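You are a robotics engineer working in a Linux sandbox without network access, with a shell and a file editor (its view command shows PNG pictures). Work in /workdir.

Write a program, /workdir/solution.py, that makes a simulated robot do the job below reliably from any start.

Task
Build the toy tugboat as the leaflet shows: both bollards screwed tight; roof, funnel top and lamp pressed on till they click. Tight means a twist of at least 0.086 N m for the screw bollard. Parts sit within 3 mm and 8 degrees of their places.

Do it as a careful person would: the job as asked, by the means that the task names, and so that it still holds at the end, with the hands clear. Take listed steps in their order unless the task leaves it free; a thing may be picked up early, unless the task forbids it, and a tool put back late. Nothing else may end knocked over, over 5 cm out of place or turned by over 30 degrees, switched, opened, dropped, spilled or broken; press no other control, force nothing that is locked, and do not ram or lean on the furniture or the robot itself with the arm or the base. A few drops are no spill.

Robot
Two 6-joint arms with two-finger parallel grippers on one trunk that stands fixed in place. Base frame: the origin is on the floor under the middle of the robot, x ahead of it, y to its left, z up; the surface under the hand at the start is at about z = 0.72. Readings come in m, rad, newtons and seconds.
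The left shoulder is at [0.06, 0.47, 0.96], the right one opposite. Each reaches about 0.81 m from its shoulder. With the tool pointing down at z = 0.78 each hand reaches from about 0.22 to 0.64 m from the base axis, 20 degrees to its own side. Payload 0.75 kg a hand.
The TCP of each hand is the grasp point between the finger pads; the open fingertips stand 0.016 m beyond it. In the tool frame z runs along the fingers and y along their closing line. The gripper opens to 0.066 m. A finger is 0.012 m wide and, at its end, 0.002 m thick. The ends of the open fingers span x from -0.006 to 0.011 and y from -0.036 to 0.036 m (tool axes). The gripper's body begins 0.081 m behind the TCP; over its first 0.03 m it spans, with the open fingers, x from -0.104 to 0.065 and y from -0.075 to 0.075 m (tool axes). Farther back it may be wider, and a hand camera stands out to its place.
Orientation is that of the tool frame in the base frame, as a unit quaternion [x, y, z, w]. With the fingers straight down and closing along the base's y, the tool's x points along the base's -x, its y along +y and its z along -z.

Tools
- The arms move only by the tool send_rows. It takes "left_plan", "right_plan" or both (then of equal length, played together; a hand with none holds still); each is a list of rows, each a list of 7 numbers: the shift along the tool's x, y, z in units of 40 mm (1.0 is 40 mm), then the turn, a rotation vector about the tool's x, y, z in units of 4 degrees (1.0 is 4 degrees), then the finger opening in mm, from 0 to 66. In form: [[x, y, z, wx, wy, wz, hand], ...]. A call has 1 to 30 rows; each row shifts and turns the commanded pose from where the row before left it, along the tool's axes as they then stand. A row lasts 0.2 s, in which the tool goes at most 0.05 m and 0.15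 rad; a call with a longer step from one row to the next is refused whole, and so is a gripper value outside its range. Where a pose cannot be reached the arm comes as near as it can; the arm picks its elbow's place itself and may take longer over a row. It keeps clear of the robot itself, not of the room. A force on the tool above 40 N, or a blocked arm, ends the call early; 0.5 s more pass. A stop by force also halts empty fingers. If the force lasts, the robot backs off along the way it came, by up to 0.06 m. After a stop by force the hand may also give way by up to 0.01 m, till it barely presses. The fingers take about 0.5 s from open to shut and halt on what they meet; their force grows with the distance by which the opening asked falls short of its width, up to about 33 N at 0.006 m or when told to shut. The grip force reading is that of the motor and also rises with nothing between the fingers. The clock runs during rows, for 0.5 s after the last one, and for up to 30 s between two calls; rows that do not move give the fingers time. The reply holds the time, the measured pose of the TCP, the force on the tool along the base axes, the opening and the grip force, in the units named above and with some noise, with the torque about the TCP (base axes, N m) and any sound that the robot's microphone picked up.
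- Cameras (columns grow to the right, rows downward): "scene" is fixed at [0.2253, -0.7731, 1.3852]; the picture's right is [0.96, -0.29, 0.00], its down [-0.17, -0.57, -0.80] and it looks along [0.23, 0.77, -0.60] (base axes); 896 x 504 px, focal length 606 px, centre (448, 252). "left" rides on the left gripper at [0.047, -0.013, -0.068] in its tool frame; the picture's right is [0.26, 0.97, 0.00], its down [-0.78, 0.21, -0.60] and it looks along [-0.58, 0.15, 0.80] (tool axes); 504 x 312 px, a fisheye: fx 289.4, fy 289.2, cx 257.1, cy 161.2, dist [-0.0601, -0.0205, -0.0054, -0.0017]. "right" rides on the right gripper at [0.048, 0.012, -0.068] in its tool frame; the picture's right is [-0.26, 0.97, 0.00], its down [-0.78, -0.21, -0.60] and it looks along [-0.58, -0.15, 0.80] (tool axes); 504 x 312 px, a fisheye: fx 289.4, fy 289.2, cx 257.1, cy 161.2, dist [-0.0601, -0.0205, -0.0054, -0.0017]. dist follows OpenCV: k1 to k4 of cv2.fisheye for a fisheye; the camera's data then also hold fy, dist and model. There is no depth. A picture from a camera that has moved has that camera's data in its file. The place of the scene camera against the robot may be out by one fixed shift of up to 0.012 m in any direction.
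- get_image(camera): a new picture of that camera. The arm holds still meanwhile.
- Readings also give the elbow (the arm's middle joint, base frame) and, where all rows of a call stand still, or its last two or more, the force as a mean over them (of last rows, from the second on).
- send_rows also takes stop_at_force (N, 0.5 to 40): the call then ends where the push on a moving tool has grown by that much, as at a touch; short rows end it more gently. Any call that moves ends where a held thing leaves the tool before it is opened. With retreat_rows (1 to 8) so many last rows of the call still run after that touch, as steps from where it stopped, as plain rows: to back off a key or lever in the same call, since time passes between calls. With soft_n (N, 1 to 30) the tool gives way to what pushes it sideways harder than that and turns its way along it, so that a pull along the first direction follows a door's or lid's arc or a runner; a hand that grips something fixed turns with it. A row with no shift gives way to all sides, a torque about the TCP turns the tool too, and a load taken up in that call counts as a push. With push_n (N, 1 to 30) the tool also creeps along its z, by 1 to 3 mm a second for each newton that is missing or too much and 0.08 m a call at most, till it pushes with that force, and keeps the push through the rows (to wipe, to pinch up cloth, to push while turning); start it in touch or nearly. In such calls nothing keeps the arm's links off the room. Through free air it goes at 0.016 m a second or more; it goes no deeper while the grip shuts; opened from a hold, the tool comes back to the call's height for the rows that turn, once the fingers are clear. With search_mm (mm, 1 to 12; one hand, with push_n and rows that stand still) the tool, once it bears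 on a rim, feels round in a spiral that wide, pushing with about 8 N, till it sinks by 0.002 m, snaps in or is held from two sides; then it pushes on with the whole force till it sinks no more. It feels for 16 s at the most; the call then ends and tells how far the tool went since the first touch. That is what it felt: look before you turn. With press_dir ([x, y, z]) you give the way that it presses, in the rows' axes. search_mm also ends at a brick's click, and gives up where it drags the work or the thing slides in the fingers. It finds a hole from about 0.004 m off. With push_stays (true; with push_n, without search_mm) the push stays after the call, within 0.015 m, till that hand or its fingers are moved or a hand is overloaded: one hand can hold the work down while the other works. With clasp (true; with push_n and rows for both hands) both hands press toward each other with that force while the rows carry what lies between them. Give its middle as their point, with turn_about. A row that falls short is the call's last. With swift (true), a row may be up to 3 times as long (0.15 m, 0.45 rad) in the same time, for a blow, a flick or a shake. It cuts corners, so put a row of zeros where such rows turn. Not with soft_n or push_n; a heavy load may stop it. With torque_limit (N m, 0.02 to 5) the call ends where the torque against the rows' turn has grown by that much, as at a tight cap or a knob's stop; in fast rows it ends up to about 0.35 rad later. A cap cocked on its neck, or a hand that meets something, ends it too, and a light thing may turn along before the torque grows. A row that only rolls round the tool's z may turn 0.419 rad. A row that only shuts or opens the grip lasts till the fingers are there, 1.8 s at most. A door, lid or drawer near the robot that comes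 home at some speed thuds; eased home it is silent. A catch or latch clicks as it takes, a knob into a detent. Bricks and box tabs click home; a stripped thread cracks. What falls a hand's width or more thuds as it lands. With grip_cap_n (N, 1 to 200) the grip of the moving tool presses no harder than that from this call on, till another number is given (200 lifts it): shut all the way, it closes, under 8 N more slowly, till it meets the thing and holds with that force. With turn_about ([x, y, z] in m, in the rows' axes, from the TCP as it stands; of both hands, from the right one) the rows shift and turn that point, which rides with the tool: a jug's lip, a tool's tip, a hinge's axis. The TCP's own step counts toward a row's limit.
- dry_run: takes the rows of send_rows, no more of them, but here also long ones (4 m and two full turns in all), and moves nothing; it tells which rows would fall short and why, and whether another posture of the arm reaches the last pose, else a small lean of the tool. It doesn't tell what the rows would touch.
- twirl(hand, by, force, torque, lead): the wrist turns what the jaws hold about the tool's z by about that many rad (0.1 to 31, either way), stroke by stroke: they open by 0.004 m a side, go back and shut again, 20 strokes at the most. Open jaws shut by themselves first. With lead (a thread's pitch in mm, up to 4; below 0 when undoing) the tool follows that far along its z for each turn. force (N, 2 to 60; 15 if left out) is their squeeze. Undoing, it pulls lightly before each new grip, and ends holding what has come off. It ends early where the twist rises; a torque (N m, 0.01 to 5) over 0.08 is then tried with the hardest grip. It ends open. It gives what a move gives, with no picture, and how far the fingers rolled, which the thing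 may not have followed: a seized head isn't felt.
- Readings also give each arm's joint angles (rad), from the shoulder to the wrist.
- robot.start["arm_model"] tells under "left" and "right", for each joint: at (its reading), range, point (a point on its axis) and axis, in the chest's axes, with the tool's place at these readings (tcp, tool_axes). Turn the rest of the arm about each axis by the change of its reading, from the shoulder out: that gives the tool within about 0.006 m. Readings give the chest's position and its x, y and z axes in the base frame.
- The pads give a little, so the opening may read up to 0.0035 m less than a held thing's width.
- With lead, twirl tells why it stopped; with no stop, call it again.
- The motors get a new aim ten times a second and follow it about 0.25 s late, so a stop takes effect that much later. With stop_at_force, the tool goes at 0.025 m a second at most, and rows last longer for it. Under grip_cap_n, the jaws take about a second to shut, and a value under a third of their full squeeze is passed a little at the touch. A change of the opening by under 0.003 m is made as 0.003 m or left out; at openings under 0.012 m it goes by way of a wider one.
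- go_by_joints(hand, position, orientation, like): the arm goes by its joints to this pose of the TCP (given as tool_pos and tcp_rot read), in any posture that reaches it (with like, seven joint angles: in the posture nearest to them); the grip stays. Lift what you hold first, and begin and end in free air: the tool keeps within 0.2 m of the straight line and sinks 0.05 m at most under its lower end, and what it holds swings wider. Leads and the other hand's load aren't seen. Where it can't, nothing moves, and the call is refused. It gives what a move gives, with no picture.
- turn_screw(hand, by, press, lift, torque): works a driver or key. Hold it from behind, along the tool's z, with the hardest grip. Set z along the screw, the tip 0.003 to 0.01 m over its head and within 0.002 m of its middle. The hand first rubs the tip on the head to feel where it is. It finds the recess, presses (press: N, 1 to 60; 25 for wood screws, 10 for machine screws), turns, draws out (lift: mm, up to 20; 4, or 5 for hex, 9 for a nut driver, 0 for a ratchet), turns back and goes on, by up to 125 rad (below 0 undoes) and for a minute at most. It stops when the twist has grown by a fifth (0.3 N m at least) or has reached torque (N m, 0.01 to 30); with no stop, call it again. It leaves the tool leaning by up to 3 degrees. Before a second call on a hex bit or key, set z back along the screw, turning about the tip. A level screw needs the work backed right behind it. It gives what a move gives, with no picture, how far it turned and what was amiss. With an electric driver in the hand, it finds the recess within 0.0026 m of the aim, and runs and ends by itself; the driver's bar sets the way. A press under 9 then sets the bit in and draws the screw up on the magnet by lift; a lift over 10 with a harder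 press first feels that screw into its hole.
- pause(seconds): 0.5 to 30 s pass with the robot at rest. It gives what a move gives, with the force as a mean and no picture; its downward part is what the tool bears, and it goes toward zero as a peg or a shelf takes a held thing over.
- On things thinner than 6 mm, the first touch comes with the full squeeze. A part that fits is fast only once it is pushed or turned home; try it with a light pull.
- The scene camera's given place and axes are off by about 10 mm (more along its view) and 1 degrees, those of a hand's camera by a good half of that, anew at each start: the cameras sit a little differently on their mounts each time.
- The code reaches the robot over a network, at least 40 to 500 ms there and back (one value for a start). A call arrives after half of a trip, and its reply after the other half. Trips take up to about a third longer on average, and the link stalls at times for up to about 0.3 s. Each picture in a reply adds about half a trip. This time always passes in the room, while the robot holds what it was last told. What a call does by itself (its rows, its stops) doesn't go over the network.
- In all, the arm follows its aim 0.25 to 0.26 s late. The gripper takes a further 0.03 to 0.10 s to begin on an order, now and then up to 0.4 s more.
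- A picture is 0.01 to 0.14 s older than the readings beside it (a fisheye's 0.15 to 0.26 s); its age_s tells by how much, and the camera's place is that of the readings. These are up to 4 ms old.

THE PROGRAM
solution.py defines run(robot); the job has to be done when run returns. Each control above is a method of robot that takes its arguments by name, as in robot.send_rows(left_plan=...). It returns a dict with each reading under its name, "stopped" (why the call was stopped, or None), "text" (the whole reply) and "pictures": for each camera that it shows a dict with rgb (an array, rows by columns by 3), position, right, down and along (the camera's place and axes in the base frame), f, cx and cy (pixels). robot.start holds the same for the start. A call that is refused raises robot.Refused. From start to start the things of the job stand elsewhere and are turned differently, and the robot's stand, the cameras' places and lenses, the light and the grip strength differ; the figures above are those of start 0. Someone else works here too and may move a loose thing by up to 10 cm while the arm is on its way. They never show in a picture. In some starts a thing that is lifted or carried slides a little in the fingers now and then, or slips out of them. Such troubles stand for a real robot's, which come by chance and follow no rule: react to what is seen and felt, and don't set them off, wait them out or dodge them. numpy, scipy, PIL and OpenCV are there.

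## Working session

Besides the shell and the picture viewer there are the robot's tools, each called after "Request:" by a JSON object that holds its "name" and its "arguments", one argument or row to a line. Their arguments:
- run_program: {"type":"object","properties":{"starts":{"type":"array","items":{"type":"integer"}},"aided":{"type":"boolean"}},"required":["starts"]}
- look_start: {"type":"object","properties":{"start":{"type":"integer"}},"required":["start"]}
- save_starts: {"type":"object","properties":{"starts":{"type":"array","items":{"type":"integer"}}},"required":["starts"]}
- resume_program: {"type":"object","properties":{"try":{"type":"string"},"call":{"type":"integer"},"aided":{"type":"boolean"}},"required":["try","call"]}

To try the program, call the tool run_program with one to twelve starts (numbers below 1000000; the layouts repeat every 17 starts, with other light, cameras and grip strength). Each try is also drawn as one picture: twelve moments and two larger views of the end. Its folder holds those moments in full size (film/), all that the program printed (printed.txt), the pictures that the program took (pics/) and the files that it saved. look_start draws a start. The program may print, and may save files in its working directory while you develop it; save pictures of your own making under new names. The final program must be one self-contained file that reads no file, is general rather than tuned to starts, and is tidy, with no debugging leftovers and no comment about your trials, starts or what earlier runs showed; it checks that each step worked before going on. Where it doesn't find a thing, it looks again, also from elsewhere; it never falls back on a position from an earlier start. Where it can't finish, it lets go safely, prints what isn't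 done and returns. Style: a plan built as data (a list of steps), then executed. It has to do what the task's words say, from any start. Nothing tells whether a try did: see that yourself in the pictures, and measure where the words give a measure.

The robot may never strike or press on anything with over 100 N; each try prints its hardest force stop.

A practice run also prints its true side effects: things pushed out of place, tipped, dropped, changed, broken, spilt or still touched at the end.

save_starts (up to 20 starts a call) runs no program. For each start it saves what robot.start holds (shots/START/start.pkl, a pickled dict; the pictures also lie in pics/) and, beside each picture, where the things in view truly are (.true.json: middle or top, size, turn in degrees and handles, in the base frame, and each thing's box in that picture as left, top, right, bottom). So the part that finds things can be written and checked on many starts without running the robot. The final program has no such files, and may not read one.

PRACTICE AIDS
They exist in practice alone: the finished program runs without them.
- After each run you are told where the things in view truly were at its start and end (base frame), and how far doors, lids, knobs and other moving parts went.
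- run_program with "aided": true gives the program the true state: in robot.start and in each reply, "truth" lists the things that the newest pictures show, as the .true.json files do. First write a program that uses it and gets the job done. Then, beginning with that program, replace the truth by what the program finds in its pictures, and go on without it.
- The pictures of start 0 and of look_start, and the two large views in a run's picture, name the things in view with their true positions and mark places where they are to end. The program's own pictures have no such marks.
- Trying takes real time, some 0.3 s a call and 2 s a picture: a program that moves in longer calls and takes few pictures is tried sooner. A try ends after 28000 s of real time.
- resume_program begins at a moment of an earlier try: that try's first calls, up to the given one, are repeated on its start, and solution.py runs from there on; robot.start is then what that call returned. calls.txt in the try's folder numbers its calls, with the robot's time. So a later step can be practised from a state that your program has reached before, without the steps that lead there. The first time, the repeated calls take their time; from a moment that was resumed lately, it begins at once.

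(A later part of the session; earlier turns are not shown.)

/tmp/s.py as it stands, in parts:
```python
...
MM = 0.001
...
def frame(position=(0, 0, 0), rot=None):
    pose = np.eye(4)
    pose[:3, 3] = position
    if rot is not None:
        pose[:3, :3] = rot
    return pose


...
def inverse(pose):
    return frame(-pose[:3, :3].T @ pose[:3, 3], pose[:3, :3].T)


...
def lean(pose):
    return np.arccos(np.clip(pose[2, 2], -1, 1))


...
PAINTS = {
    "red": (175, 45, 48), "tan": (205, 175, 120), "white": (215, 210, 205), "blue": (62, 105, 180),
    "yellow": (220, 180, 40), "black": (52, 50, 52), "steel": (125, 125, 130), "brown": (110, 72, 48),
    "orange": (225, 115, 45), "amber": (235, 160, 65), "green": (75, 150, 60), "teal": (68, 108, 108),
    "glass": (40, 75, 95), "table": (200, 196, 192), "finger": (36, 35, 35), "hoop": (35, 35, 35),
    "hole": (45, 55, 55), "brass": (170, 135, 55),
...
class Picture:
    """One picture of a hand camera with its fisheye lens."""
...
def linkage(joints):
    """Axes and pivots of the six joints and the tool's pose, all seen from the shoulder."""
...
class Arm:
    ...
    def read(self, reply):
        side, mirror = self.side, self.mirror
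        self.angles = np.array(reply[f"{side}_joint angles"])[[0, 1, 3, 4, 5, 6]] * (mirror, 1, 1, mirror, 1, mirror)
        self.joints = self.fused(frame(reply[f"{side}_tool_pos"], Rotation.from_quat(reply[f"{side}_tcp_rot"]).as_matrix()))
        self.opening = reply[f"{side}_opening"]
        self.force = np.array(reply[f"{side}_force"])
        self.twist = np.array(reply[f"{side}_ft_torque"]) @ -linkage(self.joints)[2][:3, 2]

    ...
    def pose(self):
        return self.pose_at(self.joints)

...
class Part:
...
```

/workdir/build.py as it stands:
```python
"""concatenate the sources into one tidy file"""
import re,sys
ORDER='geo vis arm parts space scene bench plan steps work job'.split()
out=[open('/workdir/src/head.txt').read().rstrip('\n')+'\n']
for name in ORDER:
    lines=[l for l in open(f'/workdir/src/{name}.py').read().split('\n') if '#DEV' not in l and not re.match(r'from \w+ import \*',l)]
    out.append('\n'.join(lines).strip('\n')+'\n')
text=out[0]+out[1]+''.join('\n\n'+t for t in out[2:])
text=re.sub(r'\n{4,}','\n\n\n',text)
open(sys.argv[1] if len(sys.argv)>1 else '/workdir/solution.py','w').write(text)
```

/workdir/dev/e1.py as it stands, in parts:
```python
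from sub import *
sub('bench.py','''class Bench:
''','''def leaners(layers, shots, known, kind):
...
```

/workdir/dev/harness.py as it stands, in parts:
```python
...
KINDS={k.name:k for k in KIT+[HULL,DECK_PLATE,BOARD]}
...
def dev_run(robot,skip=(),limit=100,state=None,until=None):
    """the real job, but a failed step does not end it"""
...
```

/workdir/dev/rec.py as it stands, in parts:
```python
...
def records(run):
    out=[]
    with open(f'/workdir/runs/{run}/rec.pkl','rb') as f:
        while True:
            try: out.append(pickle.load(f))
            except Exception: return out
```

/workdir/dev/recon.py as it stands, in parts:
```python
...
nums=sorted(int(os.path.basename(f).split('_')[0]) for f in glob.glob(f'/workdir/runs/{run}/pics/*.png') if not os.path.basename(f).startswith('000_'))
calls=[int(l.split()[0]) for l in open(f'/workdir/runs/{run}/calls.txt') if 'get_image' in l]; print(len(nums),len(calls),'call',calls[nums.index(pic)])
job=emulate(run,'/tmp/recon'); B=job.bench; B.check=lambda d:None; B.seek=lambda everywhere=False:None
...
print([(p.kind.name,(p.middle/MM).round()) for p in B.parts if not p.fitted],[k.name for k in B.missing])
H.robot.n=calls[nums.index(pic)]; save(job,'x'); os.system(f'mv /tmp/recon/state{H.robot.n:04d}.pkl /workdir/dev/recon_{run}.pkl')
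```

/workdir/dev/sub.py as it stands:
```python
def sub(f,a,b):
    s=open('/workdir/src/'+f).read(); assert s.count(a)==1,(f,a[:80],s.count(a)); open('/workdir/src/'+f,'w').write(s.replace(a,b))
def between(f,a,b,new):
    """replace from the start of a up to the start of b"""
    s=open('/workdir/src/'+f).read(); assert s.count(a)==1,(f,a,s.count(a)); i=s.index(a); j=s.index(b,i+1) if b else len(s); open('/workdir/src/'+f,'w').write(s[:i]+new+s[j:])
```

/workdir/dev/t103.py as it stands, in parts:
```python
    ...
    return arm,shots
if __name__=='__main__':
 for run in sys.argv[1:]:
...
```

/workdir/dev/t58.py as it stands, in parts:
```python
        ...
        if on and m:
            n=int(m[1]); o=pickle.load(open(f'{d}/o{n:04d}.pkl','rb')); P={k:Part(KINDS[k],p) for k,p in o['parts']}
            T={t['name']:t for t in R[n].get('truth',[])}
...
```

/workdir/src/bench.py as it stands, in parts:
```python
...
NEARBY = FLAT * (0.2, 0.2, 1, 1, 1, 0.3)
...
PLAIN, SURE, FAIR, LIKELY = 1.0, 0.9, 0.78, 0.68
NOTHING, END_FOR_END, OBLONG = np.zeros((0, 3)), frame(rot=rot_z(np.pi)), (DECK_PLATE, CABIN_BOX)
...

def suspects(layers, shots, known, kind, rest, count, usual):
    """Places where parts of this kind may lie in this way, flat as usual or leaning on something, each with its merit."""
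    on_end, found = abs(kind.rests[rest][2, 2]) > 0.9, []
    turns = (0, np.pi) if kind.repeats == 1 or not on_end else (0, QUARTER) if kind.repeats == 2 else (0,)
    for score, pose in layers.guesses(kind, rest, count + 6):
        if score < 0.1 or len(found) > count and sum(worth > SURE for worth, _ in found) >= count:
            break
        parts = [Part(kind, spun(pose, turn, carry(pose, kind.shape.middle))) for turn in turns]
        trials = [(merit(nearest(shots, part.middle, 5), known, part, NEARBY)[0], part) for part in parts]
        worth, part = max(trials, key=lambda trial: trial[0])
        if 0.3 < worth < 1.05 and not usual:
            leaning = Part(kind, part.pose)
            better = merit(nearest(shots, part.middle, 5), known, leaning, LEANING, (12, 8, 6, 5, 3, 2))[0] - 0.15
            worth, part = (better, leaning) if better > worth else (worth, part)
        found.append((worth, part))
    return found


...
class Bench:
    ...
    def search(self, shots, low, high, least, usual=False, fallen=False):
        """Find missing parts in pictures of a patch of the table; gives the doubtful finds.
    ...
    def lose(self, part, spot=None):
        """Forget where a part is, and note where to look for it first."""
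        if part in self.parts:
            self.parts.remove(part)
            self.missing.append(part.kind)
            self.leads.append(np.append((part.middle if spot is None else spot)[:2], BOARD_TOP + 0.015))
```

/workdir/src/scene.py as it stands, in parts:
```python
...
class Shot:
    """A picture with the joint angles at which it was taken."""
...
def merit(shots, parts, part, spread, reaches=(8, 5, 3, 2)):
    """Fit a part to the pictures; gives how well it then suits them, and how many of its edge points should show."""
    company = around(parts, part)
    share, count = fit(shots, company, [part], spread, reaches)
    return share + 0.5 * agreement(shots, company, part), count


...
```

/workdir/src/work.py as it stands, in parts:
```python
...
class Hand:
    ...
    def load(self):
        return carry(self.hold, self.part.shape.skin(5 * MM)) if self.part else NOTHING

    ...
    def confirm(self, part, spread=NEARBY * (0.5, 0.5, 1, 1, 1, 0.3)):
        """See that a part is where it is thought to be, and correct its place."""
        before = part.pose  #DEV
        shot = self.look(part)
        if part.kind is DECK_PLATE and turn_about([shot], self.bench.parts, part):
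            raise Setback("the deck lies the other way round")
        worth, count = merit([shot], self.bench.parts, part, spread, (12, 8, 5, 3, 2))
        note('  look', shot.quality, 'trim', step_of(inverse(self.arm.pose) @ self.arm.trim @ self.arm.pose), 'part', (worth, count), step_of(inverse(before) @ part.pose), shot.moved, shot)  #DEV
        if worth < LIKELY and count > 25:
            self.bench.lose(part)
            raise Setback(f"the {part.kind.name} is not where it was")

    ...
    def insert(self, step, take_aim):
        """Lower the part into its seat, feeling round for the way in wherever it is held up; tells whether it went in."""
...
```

View /workdir/v/a.png

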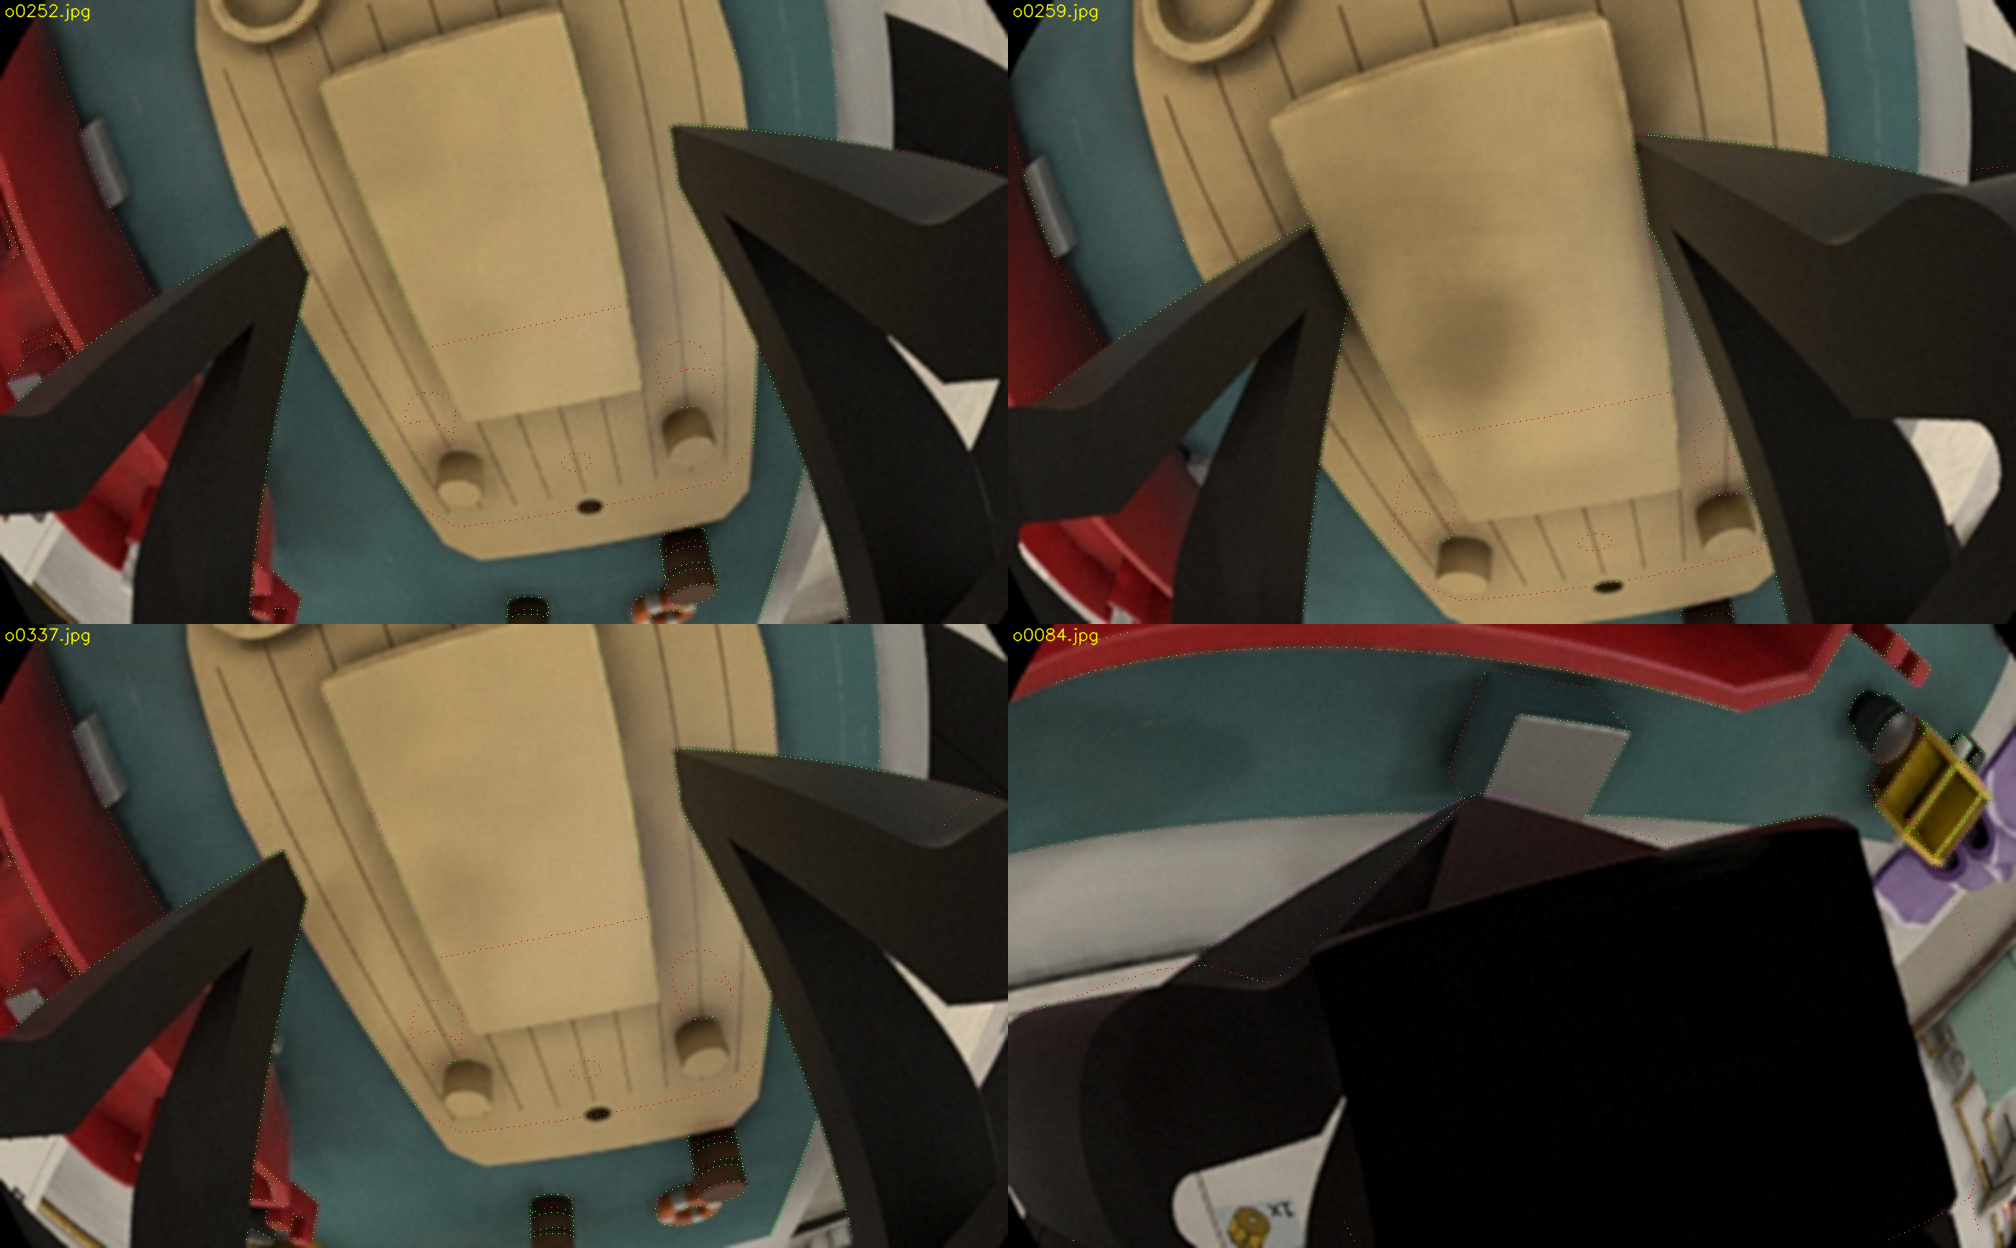

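```bash
cd /workdir; cat dev/rec.py; sed -n 1,30p dev/t95.py; ls runs/049_start124 | grep -v "^o0" | head -30; ls runs/049_start124/pics | sed -n 1,20p; cat src/job.py
```

```text
import pickle,numpy as np,os,time
class TimeUp(BaseException): pass
class Rec:
    """records calls; rgb is left to the run's pics folder"""
    def __init__(s,robot):
        s.robot=robot; s.start=robot.start; s.Refused=robot.Refused; s.n=0; s.limit=1e18; s.f=open('rec.pkl','wb'); s._put('start',{},robot.start)
    def _put(s,name,kw,r):
        r=dict(r)
        if 'pictures' in r: r['pictures']={c:{k:v for k,v in p.items() if k!='rgb'} for c,p in r['pictures'].items()}
        pickle.dump((s.n,name,kw,r),s.f); s.f.flush()
    def note(s,*a): pickle.dump((s.n,'note',a,{}),s.f); s.f.flush()
    def __getattr__(s,name):
        def f(**kw):
            if time.time()>s.limit or os.path.exists('/workdir/STOP'): raise TimeUp()
            s.n+=1; r=getattr(s.robot,name)(**kw); s._put(name,kw,r); return r
        return f
def records(run):
    out=[]
    with open(f'/workdir/runs/{run}/rec.pkl','rb') as f:
        while True:
            try: out.append(pickle.load(f))
            except Exception: return out
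from harness import *
import json,glob
for run in sorted(glob.glob('/workdir/runs/0[34][0-9]_start*')):
    files=sorted(glob.glob(run+'/pics/*.png'),key=lambda f:int(os.path.basename(f).split('_')[0])); rows=[]
    for f in files[len(files)//2:]:
        if 'scene' in f: continue
        side='right' if 'right' in f else 'left'; d=json.load(open(f[:-4]+'.json'))
        given=frame(d['position'],np.array([d['right'],d['down'],d['along']]).T); tool=given@inverse(nudge(np.array(MOUNTS[side])))
        im=cv2.imread(f); hsv=cv2.cvtColor(im[95:135,235:265],cv2.COLOR_BGR2HSV) if side=='right' else cv2.cvtColor(im[95:135,240:280],cv2.COLOR_BGR2HSV)
        amber=((hsv[...,0]>5)&(hsv[...,0]<25)&(hsv[...,1]>150)).mean(); pad=carry(tool,PAD)/MM
        if 915<pad[2]<965 and amber>0.35: rows.append((int(os.path.basename(f).split('_')[0]),side[0],int(np.degrees(np.arctan2(-tool[2,0],-tool[2,2]))),pad))
    groups=[]
    for r in rows:
        if groups and r[0]-groups[-1][-1][0]<30 and abs(r[2]-groups[-1][-1][2])<12: groups[-1].append(r)
        else: groups.append([r])
    if groups: print(os.path.basename(run),[(g[0][0],g[0][1],g[-1][2],'n',len(g)-1,'x',int(g[-1][3][0])) for g in groups if len(g)>1])
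base
calls.txt
film
film.png
log.txt
pics
printed.txt
rec.pkl
solution.py
state0079.pkl
state0158.pkl
state0189.pkl
state0248.pkl
state0378.pkl
state0524.pkl
state0668.pkl
state0697.pkl
state0723.pkl
state0751.pkl
state0783.pkl
state0816.pkl
state0850.pkl
state0886.pkl
state0914.pkl
000_left.json
000_left.png
000_right.json
000_right.png
000_scene.json
000_scene.png
006_right.json
006_right.png
011_right.json
011_right.png
013_right.json
013_right.png
018_right.json
018_right.png
022_right.json
022_right.png
026_right.json
026_right.png
029_right.json
029_right.png
from work import *
# ---------------------------------------------------------------- the job

TRIES = 7


class Job:
    """Works through the plan, and keeps count of the parts that are fitted."""

    def __init__(self, robot):
        self.link = Link(robot)
        self.bench = Bench(self.link)
        self.hand, self.fitted, self.caught, self.astray = Hand(self.bench), {}, set(), []

    @property
    def undone(self):
        return [step for step in STEPS if self.fitted.get(step.name) not in self.bench.parts]

    def seat(self, step):
        return self.fitted[step.host].pose @ step.offset

    def persist(self, name, action, *arguments):
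        """Do something, and after a setback get clear and take it up anew."""
        for count in range(TRIES):
            try:
                if count:
                    self.hand.recover()
                return action(*arguments)
            except Setback as trouble:
                note('!! setback', name, str(trouble))  #DEV
                print(f"{name}: {trouble}")
        raise Setback(f"{name} keeps going wrong")

    def survey(self):
        self.bench.survey()
        self.fitted["hull"] = self.bench.hull

    def shift(self, part, move, coming=()):
        """Make a planned move, but push a part that is too hemmed in for it; tells whether the part is now in the hand."""
        bench, hand, stroke = self.bench, self.hand, None
        if pick_toll(bench, part, bench.ground(part)) > CRAMPED:
            stroke = plan_push(bench, part, push_ends(bench, part, coming))
        if not (stroke or coming or np.isfinite(move.toll)) and bench.haunts(part):
            stroke = plan_push(bench, part, stirs(bench, part))
        if stroke:
            note(part.kind.name, 'push', stroke.arm.side, np.degrees(np.pi - lean(stroke.tool)), stroke.tip / MM, stroke.shift / MM, 'toll', stroke.toll, 'at', (carry(stroke.tool, stroke.tip) - part.middle) / MM)  #DEV
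            hand.push(part, stroke)
        elif np.isfinite(move.toll):
            note(part.kind.name, move.arm.side, 'tilt', np.degrees(np.arctan2(-(part.pose @ move.tool)[2, 0], -(part.pose @ move.tool)[2, 2])), 'toll', move.toll, 'relay' * (move.relay is not None))  #DEV
            hand.take(move)
            if move.relay is not None:
                hand.set_down(move.relay)
        elif not coming:
            bench.lose(part)
            bench.ghosts.append(part)
            raise Setback(f"there is no way to grip the {part.kind.name}")
        return hand.part is part

    def clear_the_way(self):
        """Move the parts that would be hard to reach by the time they are needed."""
        bench, built = self.bench, {"hull": self.bench.hull}
        for index, step in enumerate(STEPS):
            seat, coming = built[step.host].pose @ step.offset, list(built.values())
            used = [part for part in bench.parts if not part.fitted and all(part.kind is not later.kind for later in STEPS[index:])]
            for _ in range(9):
                bench.seek()
                tolls = {part: pick_toll(bench, part, bench.ground(part, *used, coming=coming)) for part in bench.loose(step.kind)}
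                for part in [part for part, toll in tolls.items() if toll > 6][:2]:
                    if tolls[part] > min(pick_toll(bench, part, bench.ground(part)) + 4, CRAMPED):
                        self.shift(part, plan_move(bench, part, seat, step.depth + HOVER + 4 * MM, coming), coming)
                        break
                else:
                    break
            built[step.name] = Part(step.kind, seat)

    def fetch(self, step):
        """Get a part for a step into the hand, in a grip that suits its seat."""
        bench = self.bench
        for _ in range(8):
            bench.seek(everywhere=not bench.loose(step.kind))
            moves = [plan_move(bench, part, self.seat(step), step.depth + HOVER + 4 * MM) for part in bench.loose(step.kind)]
            if not moves:
                raise Setback(f"no {step.kind.name} is to be seen")
            move = min(moves, key=lambda move: move.toll)
            if self.shift(move.part, move):
                return move.part
        raise Setback(f"the {step.kind.name} cannot be gripped the right way")

    def sits(self, part, step, fastened=False):
        """Look whether a part is in its seat, and turn it back if it has only swivelled.

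        One that has yet to be screwed down may be on its way there."""
        above = step.rests * (step.fasten == "screw" and not fastened)
        for turns_left in range(4, -1, -1):
            if self.hand.sits(part, lambda: self.seat(step), above or min(step.depth, 5 * MM), above):
                return True
            seat = self.seat(step)
            in_seat = part in self.bench.parts and np.linalg.norm((part.pose - seat)[:3, 3]) < 3 * MM
            if not (turns_left and part.kind.swivels and in_seat and part.misfit(seat)[2] > 0.06):
                return False
            self.hand.turn_back(part, seat)

    def in_place(self, step):
        """The part that an earlier attempt has left in the seat or let fall into it, if there is one.

        One that has clicked or caught its thread is not pulled at again, as the boat would come with it."""
        bench, seat = self.bench, self.seat(step)
        if step.kind in bench.missing and any(np.linalg.norm((lead - seat[:3, 3])[:2]) < 0.04 for lead in bench.leads):
            bench.add(Part(step.kind, seat))
        for part in bench.loose(step.kind):
            if min(part.misfit(seat)[0], np.hypot(*(part.pose - seat)[:2, 3])) < 4 * MM:
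                self.hand.face(part)
                if self.sits(part, step) and step.fasten != "press" or step in self.caught and part in bench.parts:
                    return part
        self.caught.discard(step)

    def carry_out(self, step):
        note('STEP', step.name)  #DEV
        hand, part = self.hand, self.in_place(step)
        if not part:
            part = self.fetch(step)
            went_in = hand.put(step, lambda: self.seat(step), self.fitted[step.host])
            if step.fasten == "press" and went_in:
                self.caught.add(step)
            hand.let_go()
            if not self.sits(part, step):
                raise Setback(f"the {step.kind.name} does not sit in its place")
            if step.fasten == "press" and not went_in:
                raise Setback(f"the {step.kind.name} did not click")
        if step.fasten == "screw":
            self.caught.add(step)
            hand.screw(part, self.seat(step))
            if not self.sits(part, step, True):
                raise Setback("the bollard is not right down")
        part.pose, part.fitted, self.fitted[step.name] = self.seat(step), True, part

    def inspect(self):
        """Look the boat over from both sides; a part that has left its place counts as lost."""
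        bench, hand, shots = self.bench, self.hand, []
        for hand.arm in bench.arms:
            ground, eyes = bench.ground(), []
            for _ in range(2):
                joints = viewpoint(hand.arm, ground, bench.hull.pose[:3, 3] + (0, 0.02, 0.09), 0.25, eyes, 0.8)
                if joints is not None:
                    bench.travel(hand.arm, joints, ground)
                    shots.append(hand.look())
                    eyes.append(shots[-1].camera[:3, 3])
        note('inspect', *shots)  #DEV
        self.astray = []
        for step in STEPS:
            part = self.fitted[step.name]
            seat = part.pose
            worth, count = find_seated(shots, bench.parts, part, seat)
            note('  ', step.name, worth, count, np.array(part.misfit(seat)) / (MM, MM, np.pi / 180))  #DEV
            if count > 40 and (worth < LIKELY or (np.array(part.misfit(seat)) > (3 * MM, 3 * MM, 0.08)).any()):
                hand.face(part)
                if not self.sits(part, step, True):
                    self.astray.append(step)
            part.pose = self.seat(step)

    def build(self):
        self.persist("survey", self.survey)
        self.persist("clearing the way", self.clear_the_way)
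        for _ in range(2):
            for step in self.undone:
                self.persist(step.name, self.carry_out, step)
            self.persist("inspection", self.inspect)
            if not self.undone:
                break

    def wind_up(self):
        self.hand.recover()
        for arm in self.bench.arms:
            self.bench.park(arm)


def run(robot):
    job = Job(robot)
    for action in (job.build, lambda: job.persist("winding up", job.wind_up)):
        try:
            action()
        except Setback as trouble:
            print(f"Giving up: {trouble}.")
    faults = [step.name for step in STEPS if step in job.undone + job.astray]
    print(f"Not done: {', '.join(faults)}." if faults else "The tugboat is built.")
```

```bash
cd /workdir; cat > dev/t104.py <<'E'
from harness import *
import json,glob,re
from rec import records
class FA: pass
def load_shot(run,n):
    d=f'/workdir/runs/{run}'; o=pickle.load(open(f'{d}/o{n:04d}.pkl','rb')); base=int(open(d+'/base').read())
    rec=[r for r in records(run) if r[0]==n-base and r[1]=='get_image'][0][3]['pictures'][o['side']]
    for f in glob.glob(f'{d}/pics/*_{o["side"]}.json'):
        j=json.load(open(f))
        if np.allclose(j['position'],rec['position'],atol=2e-4) and np.allclose(j['along'],rec['along'],atol=2e-4): break
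    else: return None,None
    j['rgb']=cv2.imread(f[:-5]+'.png')[...,::-1]
    a=FA(); a.joints=np.array([0,0,1,0,1,0.]); a.zero=np.zeros(6); a.mount=o['mount']; a.opening=o['opening']; a.trim=np.eye(4); a.board_colour=np.array(PAINTS['teal'],float)
    a.base=o['camera']@inverse(linkage(a.joints)[2]@a.mount)
    return Shot(a,Picture(j)),[Part(KINDS[k],p) for k,p in o['parts']]
def confirms(kind):
    for log in sorted(glob.glob('/workdir/runs/0[2-4]*/log.txt')):
        run=log.split('/')[-2]; L=open(log).read().split('\n')
        for a,b in zip(L,L[1:]):
            if re.match(rf'\s*\d+ {kind} (left|right) tilt',a):
                k=L.index(a)
                for b in L[k+1:k+4]:
                    m=re.search(r'look .* part ([\d.]+)/(\d+).* o(\d+)$',b)
                    if m: yield run,int(m[3]),float(m[1]); break
SP=NEARBY*(0.5,0.5,1,1,1,0.3)
if __name__=='__main__':
  for kind in ('deck','cabin'):
    C=list(confirms(kind)); print(kind,sorted(round(c[2],2) for c in C))
    for run,n,w in C[-7:]:
        try: shot,parts=load_shot(run,n)
        except Exception as e: print(run,n,repr(e)); continue
        if shot is None: continue
        part=[p for p in parts if p.kind.name==kind][0]; others=[p for p in parts if p is not part]; t=time.time(); row=[]
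        for s in range(-90,91,10):
            q=Part(part.kind,part.pose@frame((s*MM,0,0))); row.append(merit([shot],others,q,SP,(12,8,5,3,2))[0])
        print(run,n,w,' '.join(f'{v*100:4.0f}' for v in row),round(time.time()-t,1))
E
cd dev; python3 t104.py
```

```text
deck [0.47, 0.51, 0.53, 0.64, 0.91, 1.2, 1.22, 1.23, 1.23, 1.25, 1.26, 1.26, 1.28, 1.28, 1.28, 1.28, 1.29, 1.3, 1.3, 1.31, 1.31, 1.31, 1.31, 1.31, 1.31, 1.32, 1.32, 1.32, 1.32, 1.32, 1.32, 1.33, 1.33, 1.33, 1.33, 1.33, 1.33, 1.33, 1.33, 1.33, 1.33, 1.33, 1.33, 1.33, 1.33, 1.34, 1.34, 1.34, 1.34, 1.34, 1.34, 1.34, 1.34, 1.34, 1.34, 1.34, 1.34, 1.34, 1.34, 1.34, 1.34, 1.34, 1.34, 1.34, 1.34, 1.35, 1.35, 1.35, 1.35, 1.35, 1.35, 1.35, 1.35, 1.35, 1.36, 1.36, 1.36, 1.36, 1.36, 1.36, 1.36, 1.37, 1.37, 1.37, 1.37, 1.37, 1.37, 1.37, 1.38, 1.38, 1.39, 1.39, 1.39, 1.39, 1.39, 1.4, 1.4, 1.4, 1.41]
043_start344 81 1.23   66   65   66   67   71   71   74   79   86  123   97   86   80   74   68   63   58   54   65 1.3
043_start35 81 1.3   52   55   60   65   70   78   81   83  130  130  129   74   69   68   63   60   59   51   52 1.4
043_start36 81 1.32   56   56   59   64   69   74   77   83   87  132   82   73   69   66   63   59   55   50   54 1.6
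043_start50 81 1.32   51   53   59   65   70   77   81   82  133  132  131   75   70   67   65   62   54   53   55 1.5
049_start124 252 0.91   58   60   63   66   71   81  131  131   96   91   90   82   78   76   75   64   66   68   58 1.3
049_start124 340 0.64   54   56   56   60   64   67  126  126   66   64   59   55   53   52   49   49   51   45   46 1.6
049_start124 355 1.39   54   54   57   60   64   68   75   77   82  139   82   71   68   63   62   59   57   54   54 1.6
cabin [0.69, 0.75, 0.78, 0.79, 0.8, 0.81, 0.83, 0.84, 0.84, 0.88, 0.94, 0.96, 0.99, 1.0, 1.01, 1.02, 1.03, 1.04, 1.06, 1.07, 1.08, 1.08, 1.08, 1.08, 1.08, 1.08, 1.09, 1.09, 1.09, 1.1, 1.1, 1.1, 1.11, 1.12, 1.12, 1.14, 1.14, 1.14, 1.14, 1.14, 1.14, 1.15, 1.15, 1.15, 1.15, 1.16, 1.16, 1.16, 1.17, 1.17, 1.17, 1.18, 1.18, 1.18, 1.19, 1.19, 1.19, 1.2, 1.2, 1.2, 1.2, 1.2, 1.21, 1.21, 1.22, 1.22, 1.22, 1.22, 1.23, 1.23, 1.23, 1.23, 1.24, 1.25, 1.25, 1.25, 1.25, 1.27, 1.28, 1.28, 1.28, 1.3, 1.3, 1.3, 1.3, 1.36]
043_start327 115 1.2   23   24   32   33   38   50   59   59  120  120   91   82   63   64   63   59   55   50   49 0.7
043_start344 112 1.16   25   28   36   40   40   51   56   62   73  116   87   75   67   58   62   66   57   51   54 0.7
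043_start35 109 1.08   65   70   75   77   81   83   89   88   82  108   80   70   64   66   58   56   49   58   40 0.8
043_start35 132 1.12   49   66   68   78   61   61   64   71   84  112   72   59   53   48   47   39   42   41   34 1.0
043_start36 111 1.28   50   49   52   53   55   64   72   73   95  128  127   90   92   86   78   72   66   59   60 0.7
043_start50 113 1.15   48   51   55   61   64   88   86   88   94  115   82   71   69   73   61   66   55   47   38 0.8
049_start124 789 1.1   48   54   89   80   78   85   85   87   94  111   79   68   63   57   47   44   43   27   22 0.8
```

```bash
cd /workdir; python3 - <<'E'
import sys; sys.path.insert(0,'/workdir/dev')
from sub import sub
sub('bench.py','''def suspects(layers''','''def lies_further(shot, parts, part, worth):
    """Whether a long part, whose sides fit anywhere along them, suits a picture plainly better further along."""
    others = [other for other in parts if other is not part]
    rivals = (Part(part.kind, part.pose @ frame((slide * MM, 0, 0))) for slide in range(-100, 101, 10))
    return any(merit([shot], others, rival, NEARBY, (12, 8, 5, 3, 2))[0] > max(worth + 0.15, PLAIN) for rival in rivals)


def suspects(layers''')
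sub('work.py','''        if worth < LIKELY and count > 25:
            self.bench.lose(part)''','''        if worth < LIKELY and count > 25 or part.kind in OBLONG and worth < 1.1 and lies_further(shot, self.bench.parts, part, worth):
            self.bench.lose(part)''')
E
cat > dev/t105.py <<'E'
from t104 import *
for kind in ('deck','cabin'):
    for run,n,w in [c for c in confirms(kind) if c[2]<1.12]+[('049_start124',337,0.87)]*(kind=='deck'):
        try: shot,parts=load_shot(run,n)
        except Exception as e: continue
        if shot is None: continue
        P=[p for p in parts if p.kind.name==kind]
        if not P: continue
        t=time.time(); print(kind,run,n,w,lies_further(shot,parts,P[0],w),round(np.degrees(lean(P[0].pose))),round(time.time()-t,1))
E
cd dev; python3 t105.py
```

```text
deck 031_start11 202 0.51 False 0 1.5
deck 033_start38 134 0.53 False 0 1.4
deck 033_start40 323 0.47 False 0 1.6
deck 049_start124 252 0.91 True 0 0.7
deck 049_start124 340 0.64 True 0 0.6
deck 049_start124 337 0.87 True 0 0.7
cabin 021_start2 505 0.69 True 0 0.5
cabin 025_start0 105 1.08 False 0 1.0
cabin 025_start12 117 0.88 False 0 0.8
cabin 025_start13 140 1.07 False 0 0.8
cabin 029_start12 772 0.84 False 0 0.8
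cabin 029_start14 797 1.08 False 0 0.8
cabin 033_start35 538 1.0 False 0 0.9
cabin 033_start35 563 1.09 False 0 1.2
cabin 033_start37 636 1.01 False 0 0.9
cabin 033_start38 661 1.09 False 0 0.8
cabin 033_start39 662 0.99 False 0 0.9
cabin 033_start46 1018 0.75 False 0 0.8
cabin 033_start50 719 1.02 False 0 1.0
cabin 034_start17 124 1.04 False 0 0.9
cabin 034_start17 149 1.03 False 0 0.9
cabin 034_start18 113 1.08 False 0 0.8
cabin 034_start18 331 0.94 False 100 1.2
cabin 034_start20 157 1.1 False 0 1.2
cabin 034_start25 484 0.81 False 90 0.7
cabin 034_start25 497 0.8 False 90 0.9
cabin 034_start25 511 0.83 False 90 0.7
cabin 034_start25 523 0.79 False 90 0.9
cabin 034_start25 535 0.84 False 90 0.7
cabin 034_start25 547 0.78 False 90 0.9
cabin 034_start29 115 0.96 False 0 0.8
cabin 034_start29 143 1.06 False 1 1.0
cabin 034_start31 147 1.08 False 42 1.0
cabin 034_start31 169 1.09 False 0 1.0
cabin 041_start322 564 1.1 False 0 1.2
cabin 043_start305 111 1.08 False 0 1.1
cabin 043_start322 110 1.11 False 0 1.1
cabin 043_start35 109 1.08 False 0 0.9
cabin 049_start124 789 1.1 False 0 1.0
```

```bash
cd /workdir; cat > solution.py <<'E'
import sys; sys.path[:0]=['/workdir/dev']
from harness import *
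def run(robot): dev_run(robot, skip=('weight','bollard','barrel','ring','funnel','paddle'), limit=40)
E
```

```text
(no output)
```

Request:
{"name": "run_program", "arguments": {
  "starts": [124,114],
  "aided": true
}}

```text
start 124: the program ran to its end; ended at 535 s after 323 calls; force stops 0; side effects: none; picture: runs/050_start124/film.png
truly, at the start (base frame, m): ballast weight middle [0.552, -0.019, 0.738], turned 179.0 degrees; ballast weight middle [0.388, 0.139, 0.738], turned 5.0 degrees; toy tug deck middle [0.305, -0.115, 0.737], turned -89.0 degrees; toy tug cabin middle [0.538, -0.407, 0.771], turned 121.0 degrees; wheelhouse middle [0.435, -0.32, 0.746], turned -88.0 degrees; red funnel ring middle [0.548, -0.299, 0.735], turned -75.0 degrees; white funnel ring middle [0.355, -0.429, 0.735], turned -89.0 degrees; red funnel ring middle [0.391, -0.373, 0.735], turned -99.0 degrees; toy mast middle [0.275, -0.342, 0.761], turned -83.0 degrees; pennant middle [0.338, -0.339, 0.737], turned 134.0 degrees; life ring middle [0.405, 0.199, 0.733], turned -137.0 degrees; toy barrel middle [0.344, 0.109, 0.742], turned 0.0 degrees; life ring middle [0.28, 0.127, 0.733], turned -83.0 degrees; toy barrel middle [0.27, 0.068, 0.742], turned -95.0 degrees; paddle wheel middle [0.525, 0.165, 0.751], turned -89.0 degrees; screw bollard middle [0.501, 0.22, 0.738], turned 5.0 degrees
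truly, at the end (base frame, m): ballast weight middle [0.552, -0.019, 0.738], turned 179.0 degrees; ballast weight middle [0.388, 0.139, 0.738], turned 5.0 degrees; toy tug deck middle [0.461, -0.128, 0.781], turned -90.0 degrees; toy tug cabin middle [0.46, -0.128, 0.821], turned -90.0 degrees; wheelhouse middle [0.461, -0.155, 0.832], turned -90.0 degrees; red funnel ring middle [0.548, -0.299, 0.735], turned -75.0 degrees; white funnel ring middle [0.355, -0.429, 0.735], turned -89.0 degrees; red funnel ring middle [0.391, -0.373, 0.735], turned -99.0 degrees; toy mast middle [0.461, -0.155, 0.89], turned -53.0 degrees; pennant middle [0.461, -0.143, 0.892], turned -89.0 degrees; life ring middle [0.405, 0.199, 0.733], turned -137.0 degrees; toy barrel middle [0.344, 0.109, 0.742], turned 0.0 degrees; life ring middle [0.28, 0.127, 0.733], turned -83.0 degrees; toy barrel middle [0.27, 0.068, 0.742], turned -95.0 degrees; paddle wheel middle [0.525, 0.165, 0.751], turned -89.0 degrees; screw bollard middle [0.501, 0.22, 0.738], turned 5.0 degrees
undone [] astray []

start 114: the program ran to its end; ended at 612 s after 336 calls; force stops 0; side effects: none; picture: runs/050_start114/film.png
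truly, at the start (base frame, m): ballast weight middle [0.583, 0.328, 0.738], turned 35.0 degrees; ballast weight middle [0.597, 0.194, 0.738], turned 165.0 degrees; toy tug deck middle [0.405, -0.015, 0.737], turned -89.0 degrees; toy tug cabin middle [0.66, -0.298, 0.771], turned 9.0 degrees; wheelhouse middle [0.377, -0.192, 0.746], turned 6.0 degrees; red funnel ring middle [0.437, -0.22, 0.735], turned -82.0 degrees; white funnel ring middle [0.455, -0.329, 0.735], turned -89.0 degrees; red funnel ring middle [0.455, -0.267, 0.735], turned -95.0 degrees; toy mast middle [0.375, -0.242, 0.761], turned -83.0 degrees; pennant middle [0.378, -0.288, 0.737], turned 0.0 degrees; life ring middle [0.393, 0.318, 0.733], turned -174.0 degrees; toy barrel middle [0.55, 0.18, 0.742], turned 100.0 degrees; life ring middle [0.35, 0.262, 0.733], turned -70.0 degrees; toy barrel middle [0.474, 0.167, 0.742], turned 50.0 degrees; paddle wheel middle [0.41, 0.174, 0.751], turned -176.0 degrees; screw bollard middle [0.512, 0.3, 0.738], turned -44.0 degrees
truly, at the end (base frame, m): ballast weight middle [0.583, 0.328, 0.738], turned 35.0 degrees; ballast weight middle [0.597, 0.194, 0.738], turned 165.0 degrees; toy tug deck middle [0.558, -0.028, 0.781], turned -90.0 degrees; toy tug cabin middle [0.557, -0.029, 0.821], turned -90.0 degrees; wheelhouse middle [0.557, -0.055, 0.832], turned 90.0 degrees; red funnel ring middle [0.437, -0.22, 0.735], turned -82.0 degrees; white funnel ring middle [0.455, -0.329, 0.735], turned -89.0 degrees; red funnel ring middle [0.455, -0.267, 0.735], turned -95.0 degrees; toy mast middle [0.556, -0.055, 0.89], turned -147.0 degrees; pennant middle [0.557, -0.043, 0.892], turned -91.0 degrees; life ring middle [0.393, 0.318, 0.733],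 turned -174.0 degrees; toy barrel middle [0.55, 0.18, 0.742], turned 100.0 degrees; life ring middle [0.35, 0.262, 0.733], turned -70.0 degrees; toy barrel middle [0.474, 0.167, 0.742], turned 50.0 degrees; paddle wheel middle [0.41, 0.174, 0.751], turned -176.0 degrees; screw bollard middle [0.512, 0.3, 0.738], turned -44.0 degrees
undone [] astray []
```

```bash
cd /workdir; python3 build.py; python3 /tmp/names.py; wc -l solution.py; diff solution.py final_048.py; for s in 124 114; do echo == $s; grep -E "setback|FAILED|put |time |press|tilt" runs/050_start$s/log.txt | cut -c1-150; done
```

```text
undefined []
unused ['_']
attrs ['Refused', 'T', '__dict__', 'accumulate', 'append', 'argmax', 'argmin', 'as_matrix', 'as_quat', 'as_rotvec', 'astype', 'body', 'copy', 'default_rng', 'discard', 'extend', 'fromkeys', 'get', 'get_image', 'items', 'join', 'mean', 'norm', 'pop', 'prod', 'random', 'ravel', 'remove', 'repeat', 'reshape', 'setdefault', 'solve', 'tolist', 'transpose', 'uniform', 'update', 'values']
2766 solution.py
1195c1195
<     """Work out how the camera sits on the hand from the straight outlines of the fingers; the knuckles are too near to trust."""
---
>     """Work out how the camera sits on the hand from the outlines of the fingers."""
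1202,1203c1202
<         return [(inverse(arm.mount) @ pose, edges.only(edges.border & (edges.points[:, 2] > -0.036)))
<                 for (_, pose), edges in zip(fingers, found)]
---
>         return [(inverse(arm.mount) @ pose, edges.only(edges.border)) for (_, pose), edges in zip(fingers, found)]
1546,1552d1544
< def lies_further(shot, parts, part, worth):
<     """Whether a long part, whose sides fit anywhere along them, suits a picture plainly better further along."""
<     others = [other for other in parts if other is not part]
<     rivals = (Part(part.kind, part.pose @ frame((slide * MM, 0, 0))) for slide in range(-100, 101, 10))
<     return any(merit([shot], others, rival, NEARBY, (12, 8, 5, 3, 2))[0] > max(worth + 0.15, PLAIN) for rival in rivals)
< 
< 
2217c2209
<         if worth < LIKELY and count > 25 or part.kind in OBLONG and worth < 1.1 and lies_further(shot, self.bench.parts, part, worth):
---
>         if worth < LIKELY and count > 25:
== 124
  79 time survey 118 real 111 cpu 23
  79 time clearing the way 118 real 112 cpu 24
  79 deck right tilt -0.00 toll 0.25 
 103   put True -0.25 0.75
 107 time deck 176 real 169 cpu 26
 107 cabin right tilt 0.00 toll 0.31 
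 132   put True 0.60 1.14
 136 time cabin 228 real 249 cpu 29
 136 wheelhouse right tilt -0.00 toll 0.30 
 155   put True -0.01 1.11
 159 time wheelhouse 262 real 293 cpu 31
 159 roof right tilt -5.00 toll 0.95 
 180   put True 1.13 0.33
 181   press 8 0.93 0.40 [0.7 0.0 8.7] {}
 182   press 13 0.73 0.40 [1.2 1.4 14.3] {}
 183   press 18 0.63 0.38 [0.0 0.0 17.1] {}
 184   press 24 -0.27 0.18 [1.0 1.0 22.2] {'heard': 'snap'}
 188 time roof 309 real 355 cpu 34
 188 mast right tilt -10.00 toll 0.33 
 213   put True 0.36 0.49
 221 time mast 360 real 405 cpu 37
 221 pennant right tilt -10.00 toll 1.24 
 250   put True -0.37 0.75
 254 time pennant 417 real 471 cpu 41
 254 lamp right tilt -35.00 toll 2.90 
 279   put False 8.01 1.45
 292   put True 1.34 0.48
 294   press 8 0.41 1.15 [0.0 -1.3 9.4] {}
 295   press 13 0.11 1.45 [-0.8 -2.1 12.9] {}
 296   press 18 -0.82 1.18 [-0.7 -0.4 14.7] {'heard': 'snap'}
 304 time lamp 498 real 575 cpu 44
 318 time inspection 524 real 595 cpu 47
 323 time winding up 535 real 601 cpu 48
== 114
  78 time survey 116 real 108 cpu 23
  78 time clearing the way 116 real 109 cpu 24
  78 deck right tilt 35.00 toll 9.06 
 104   put True 0.44 1.35
 108 time deck 182 real 184 cpu 28
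 108 cabin right tilt 25.00 toll 11.97 relay
 131 cabin right tilt -45.00 toll 4.18 
 152   put True 0.88 1.20
 156 time cabin 277 real 322 cpu 35
 156 wheelhouse right tilt -30.00 toll 1.47 
 176   put True 0.99 1.74
 180 time wheelhouse 322 real 370 cpu 37
 180 roof right tilt 35.00 toll 4.68 
 202   put True 2.11 1.66
 203   press 8 2.32 1.79 [1.1 1.3 9.7] {}
 204   press 13 2.40 2.35 [-1.5 -0.9 11.5] {}
 205   press 18 2.31 2.44 [-2.1 -1.5 14.7] {}
 206   press 24 2.12 2.59 [-1.3 -0.7 18.5] {}
 207   press 30 0.98 2.83 [6.6 4.4 22.6] {'heard': 'snap'}
 211 time roof 375 real 446 cpu 41
 211 mast right tilt 25.00 toll 0.98 
 238   put True 1.69 0.99
 242 time mast 434 real 520 cpu 44
 242 pennant right tilt -40.00 toll 4.00 
 277   put True 2.37 1.51
 281 time pennant 509 real 621 cpu 50
 281 lamp right tilt 40.00 toll 3.12 
 304   put True 0.76 0.69
 306   press 8 0.12 0.50 [0.8 0.3 7.9] {}
 307   press 13 -0.19 1.65 [-0.6 -0.4 12.2] {}
 308   press 18 -0.44 1.63 [-1.2 -1.5 16.7] {}
 309   press 24 -1.18 1.65 [2.1 1.3 20.7] {'heard': 'snap'}
 317 time lamp 578 real 735 cpu 56
 331 time inspection 600 real 756 cpu 59
 336 time winding up 612 real 764 cpu 59
```

```bash
cd /workdir; cp solution.py final_051.py; rm -rf src_bak_051; cp -r src src_bak_051; ls STOP 2>/dev/null; grep -nE "DEV|note\(|open\(|pickle|truth|import " solution.py
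```

```text
7:import cv2
8:import numpy as np
9:from scipy.spatial.transform import Rotation
```

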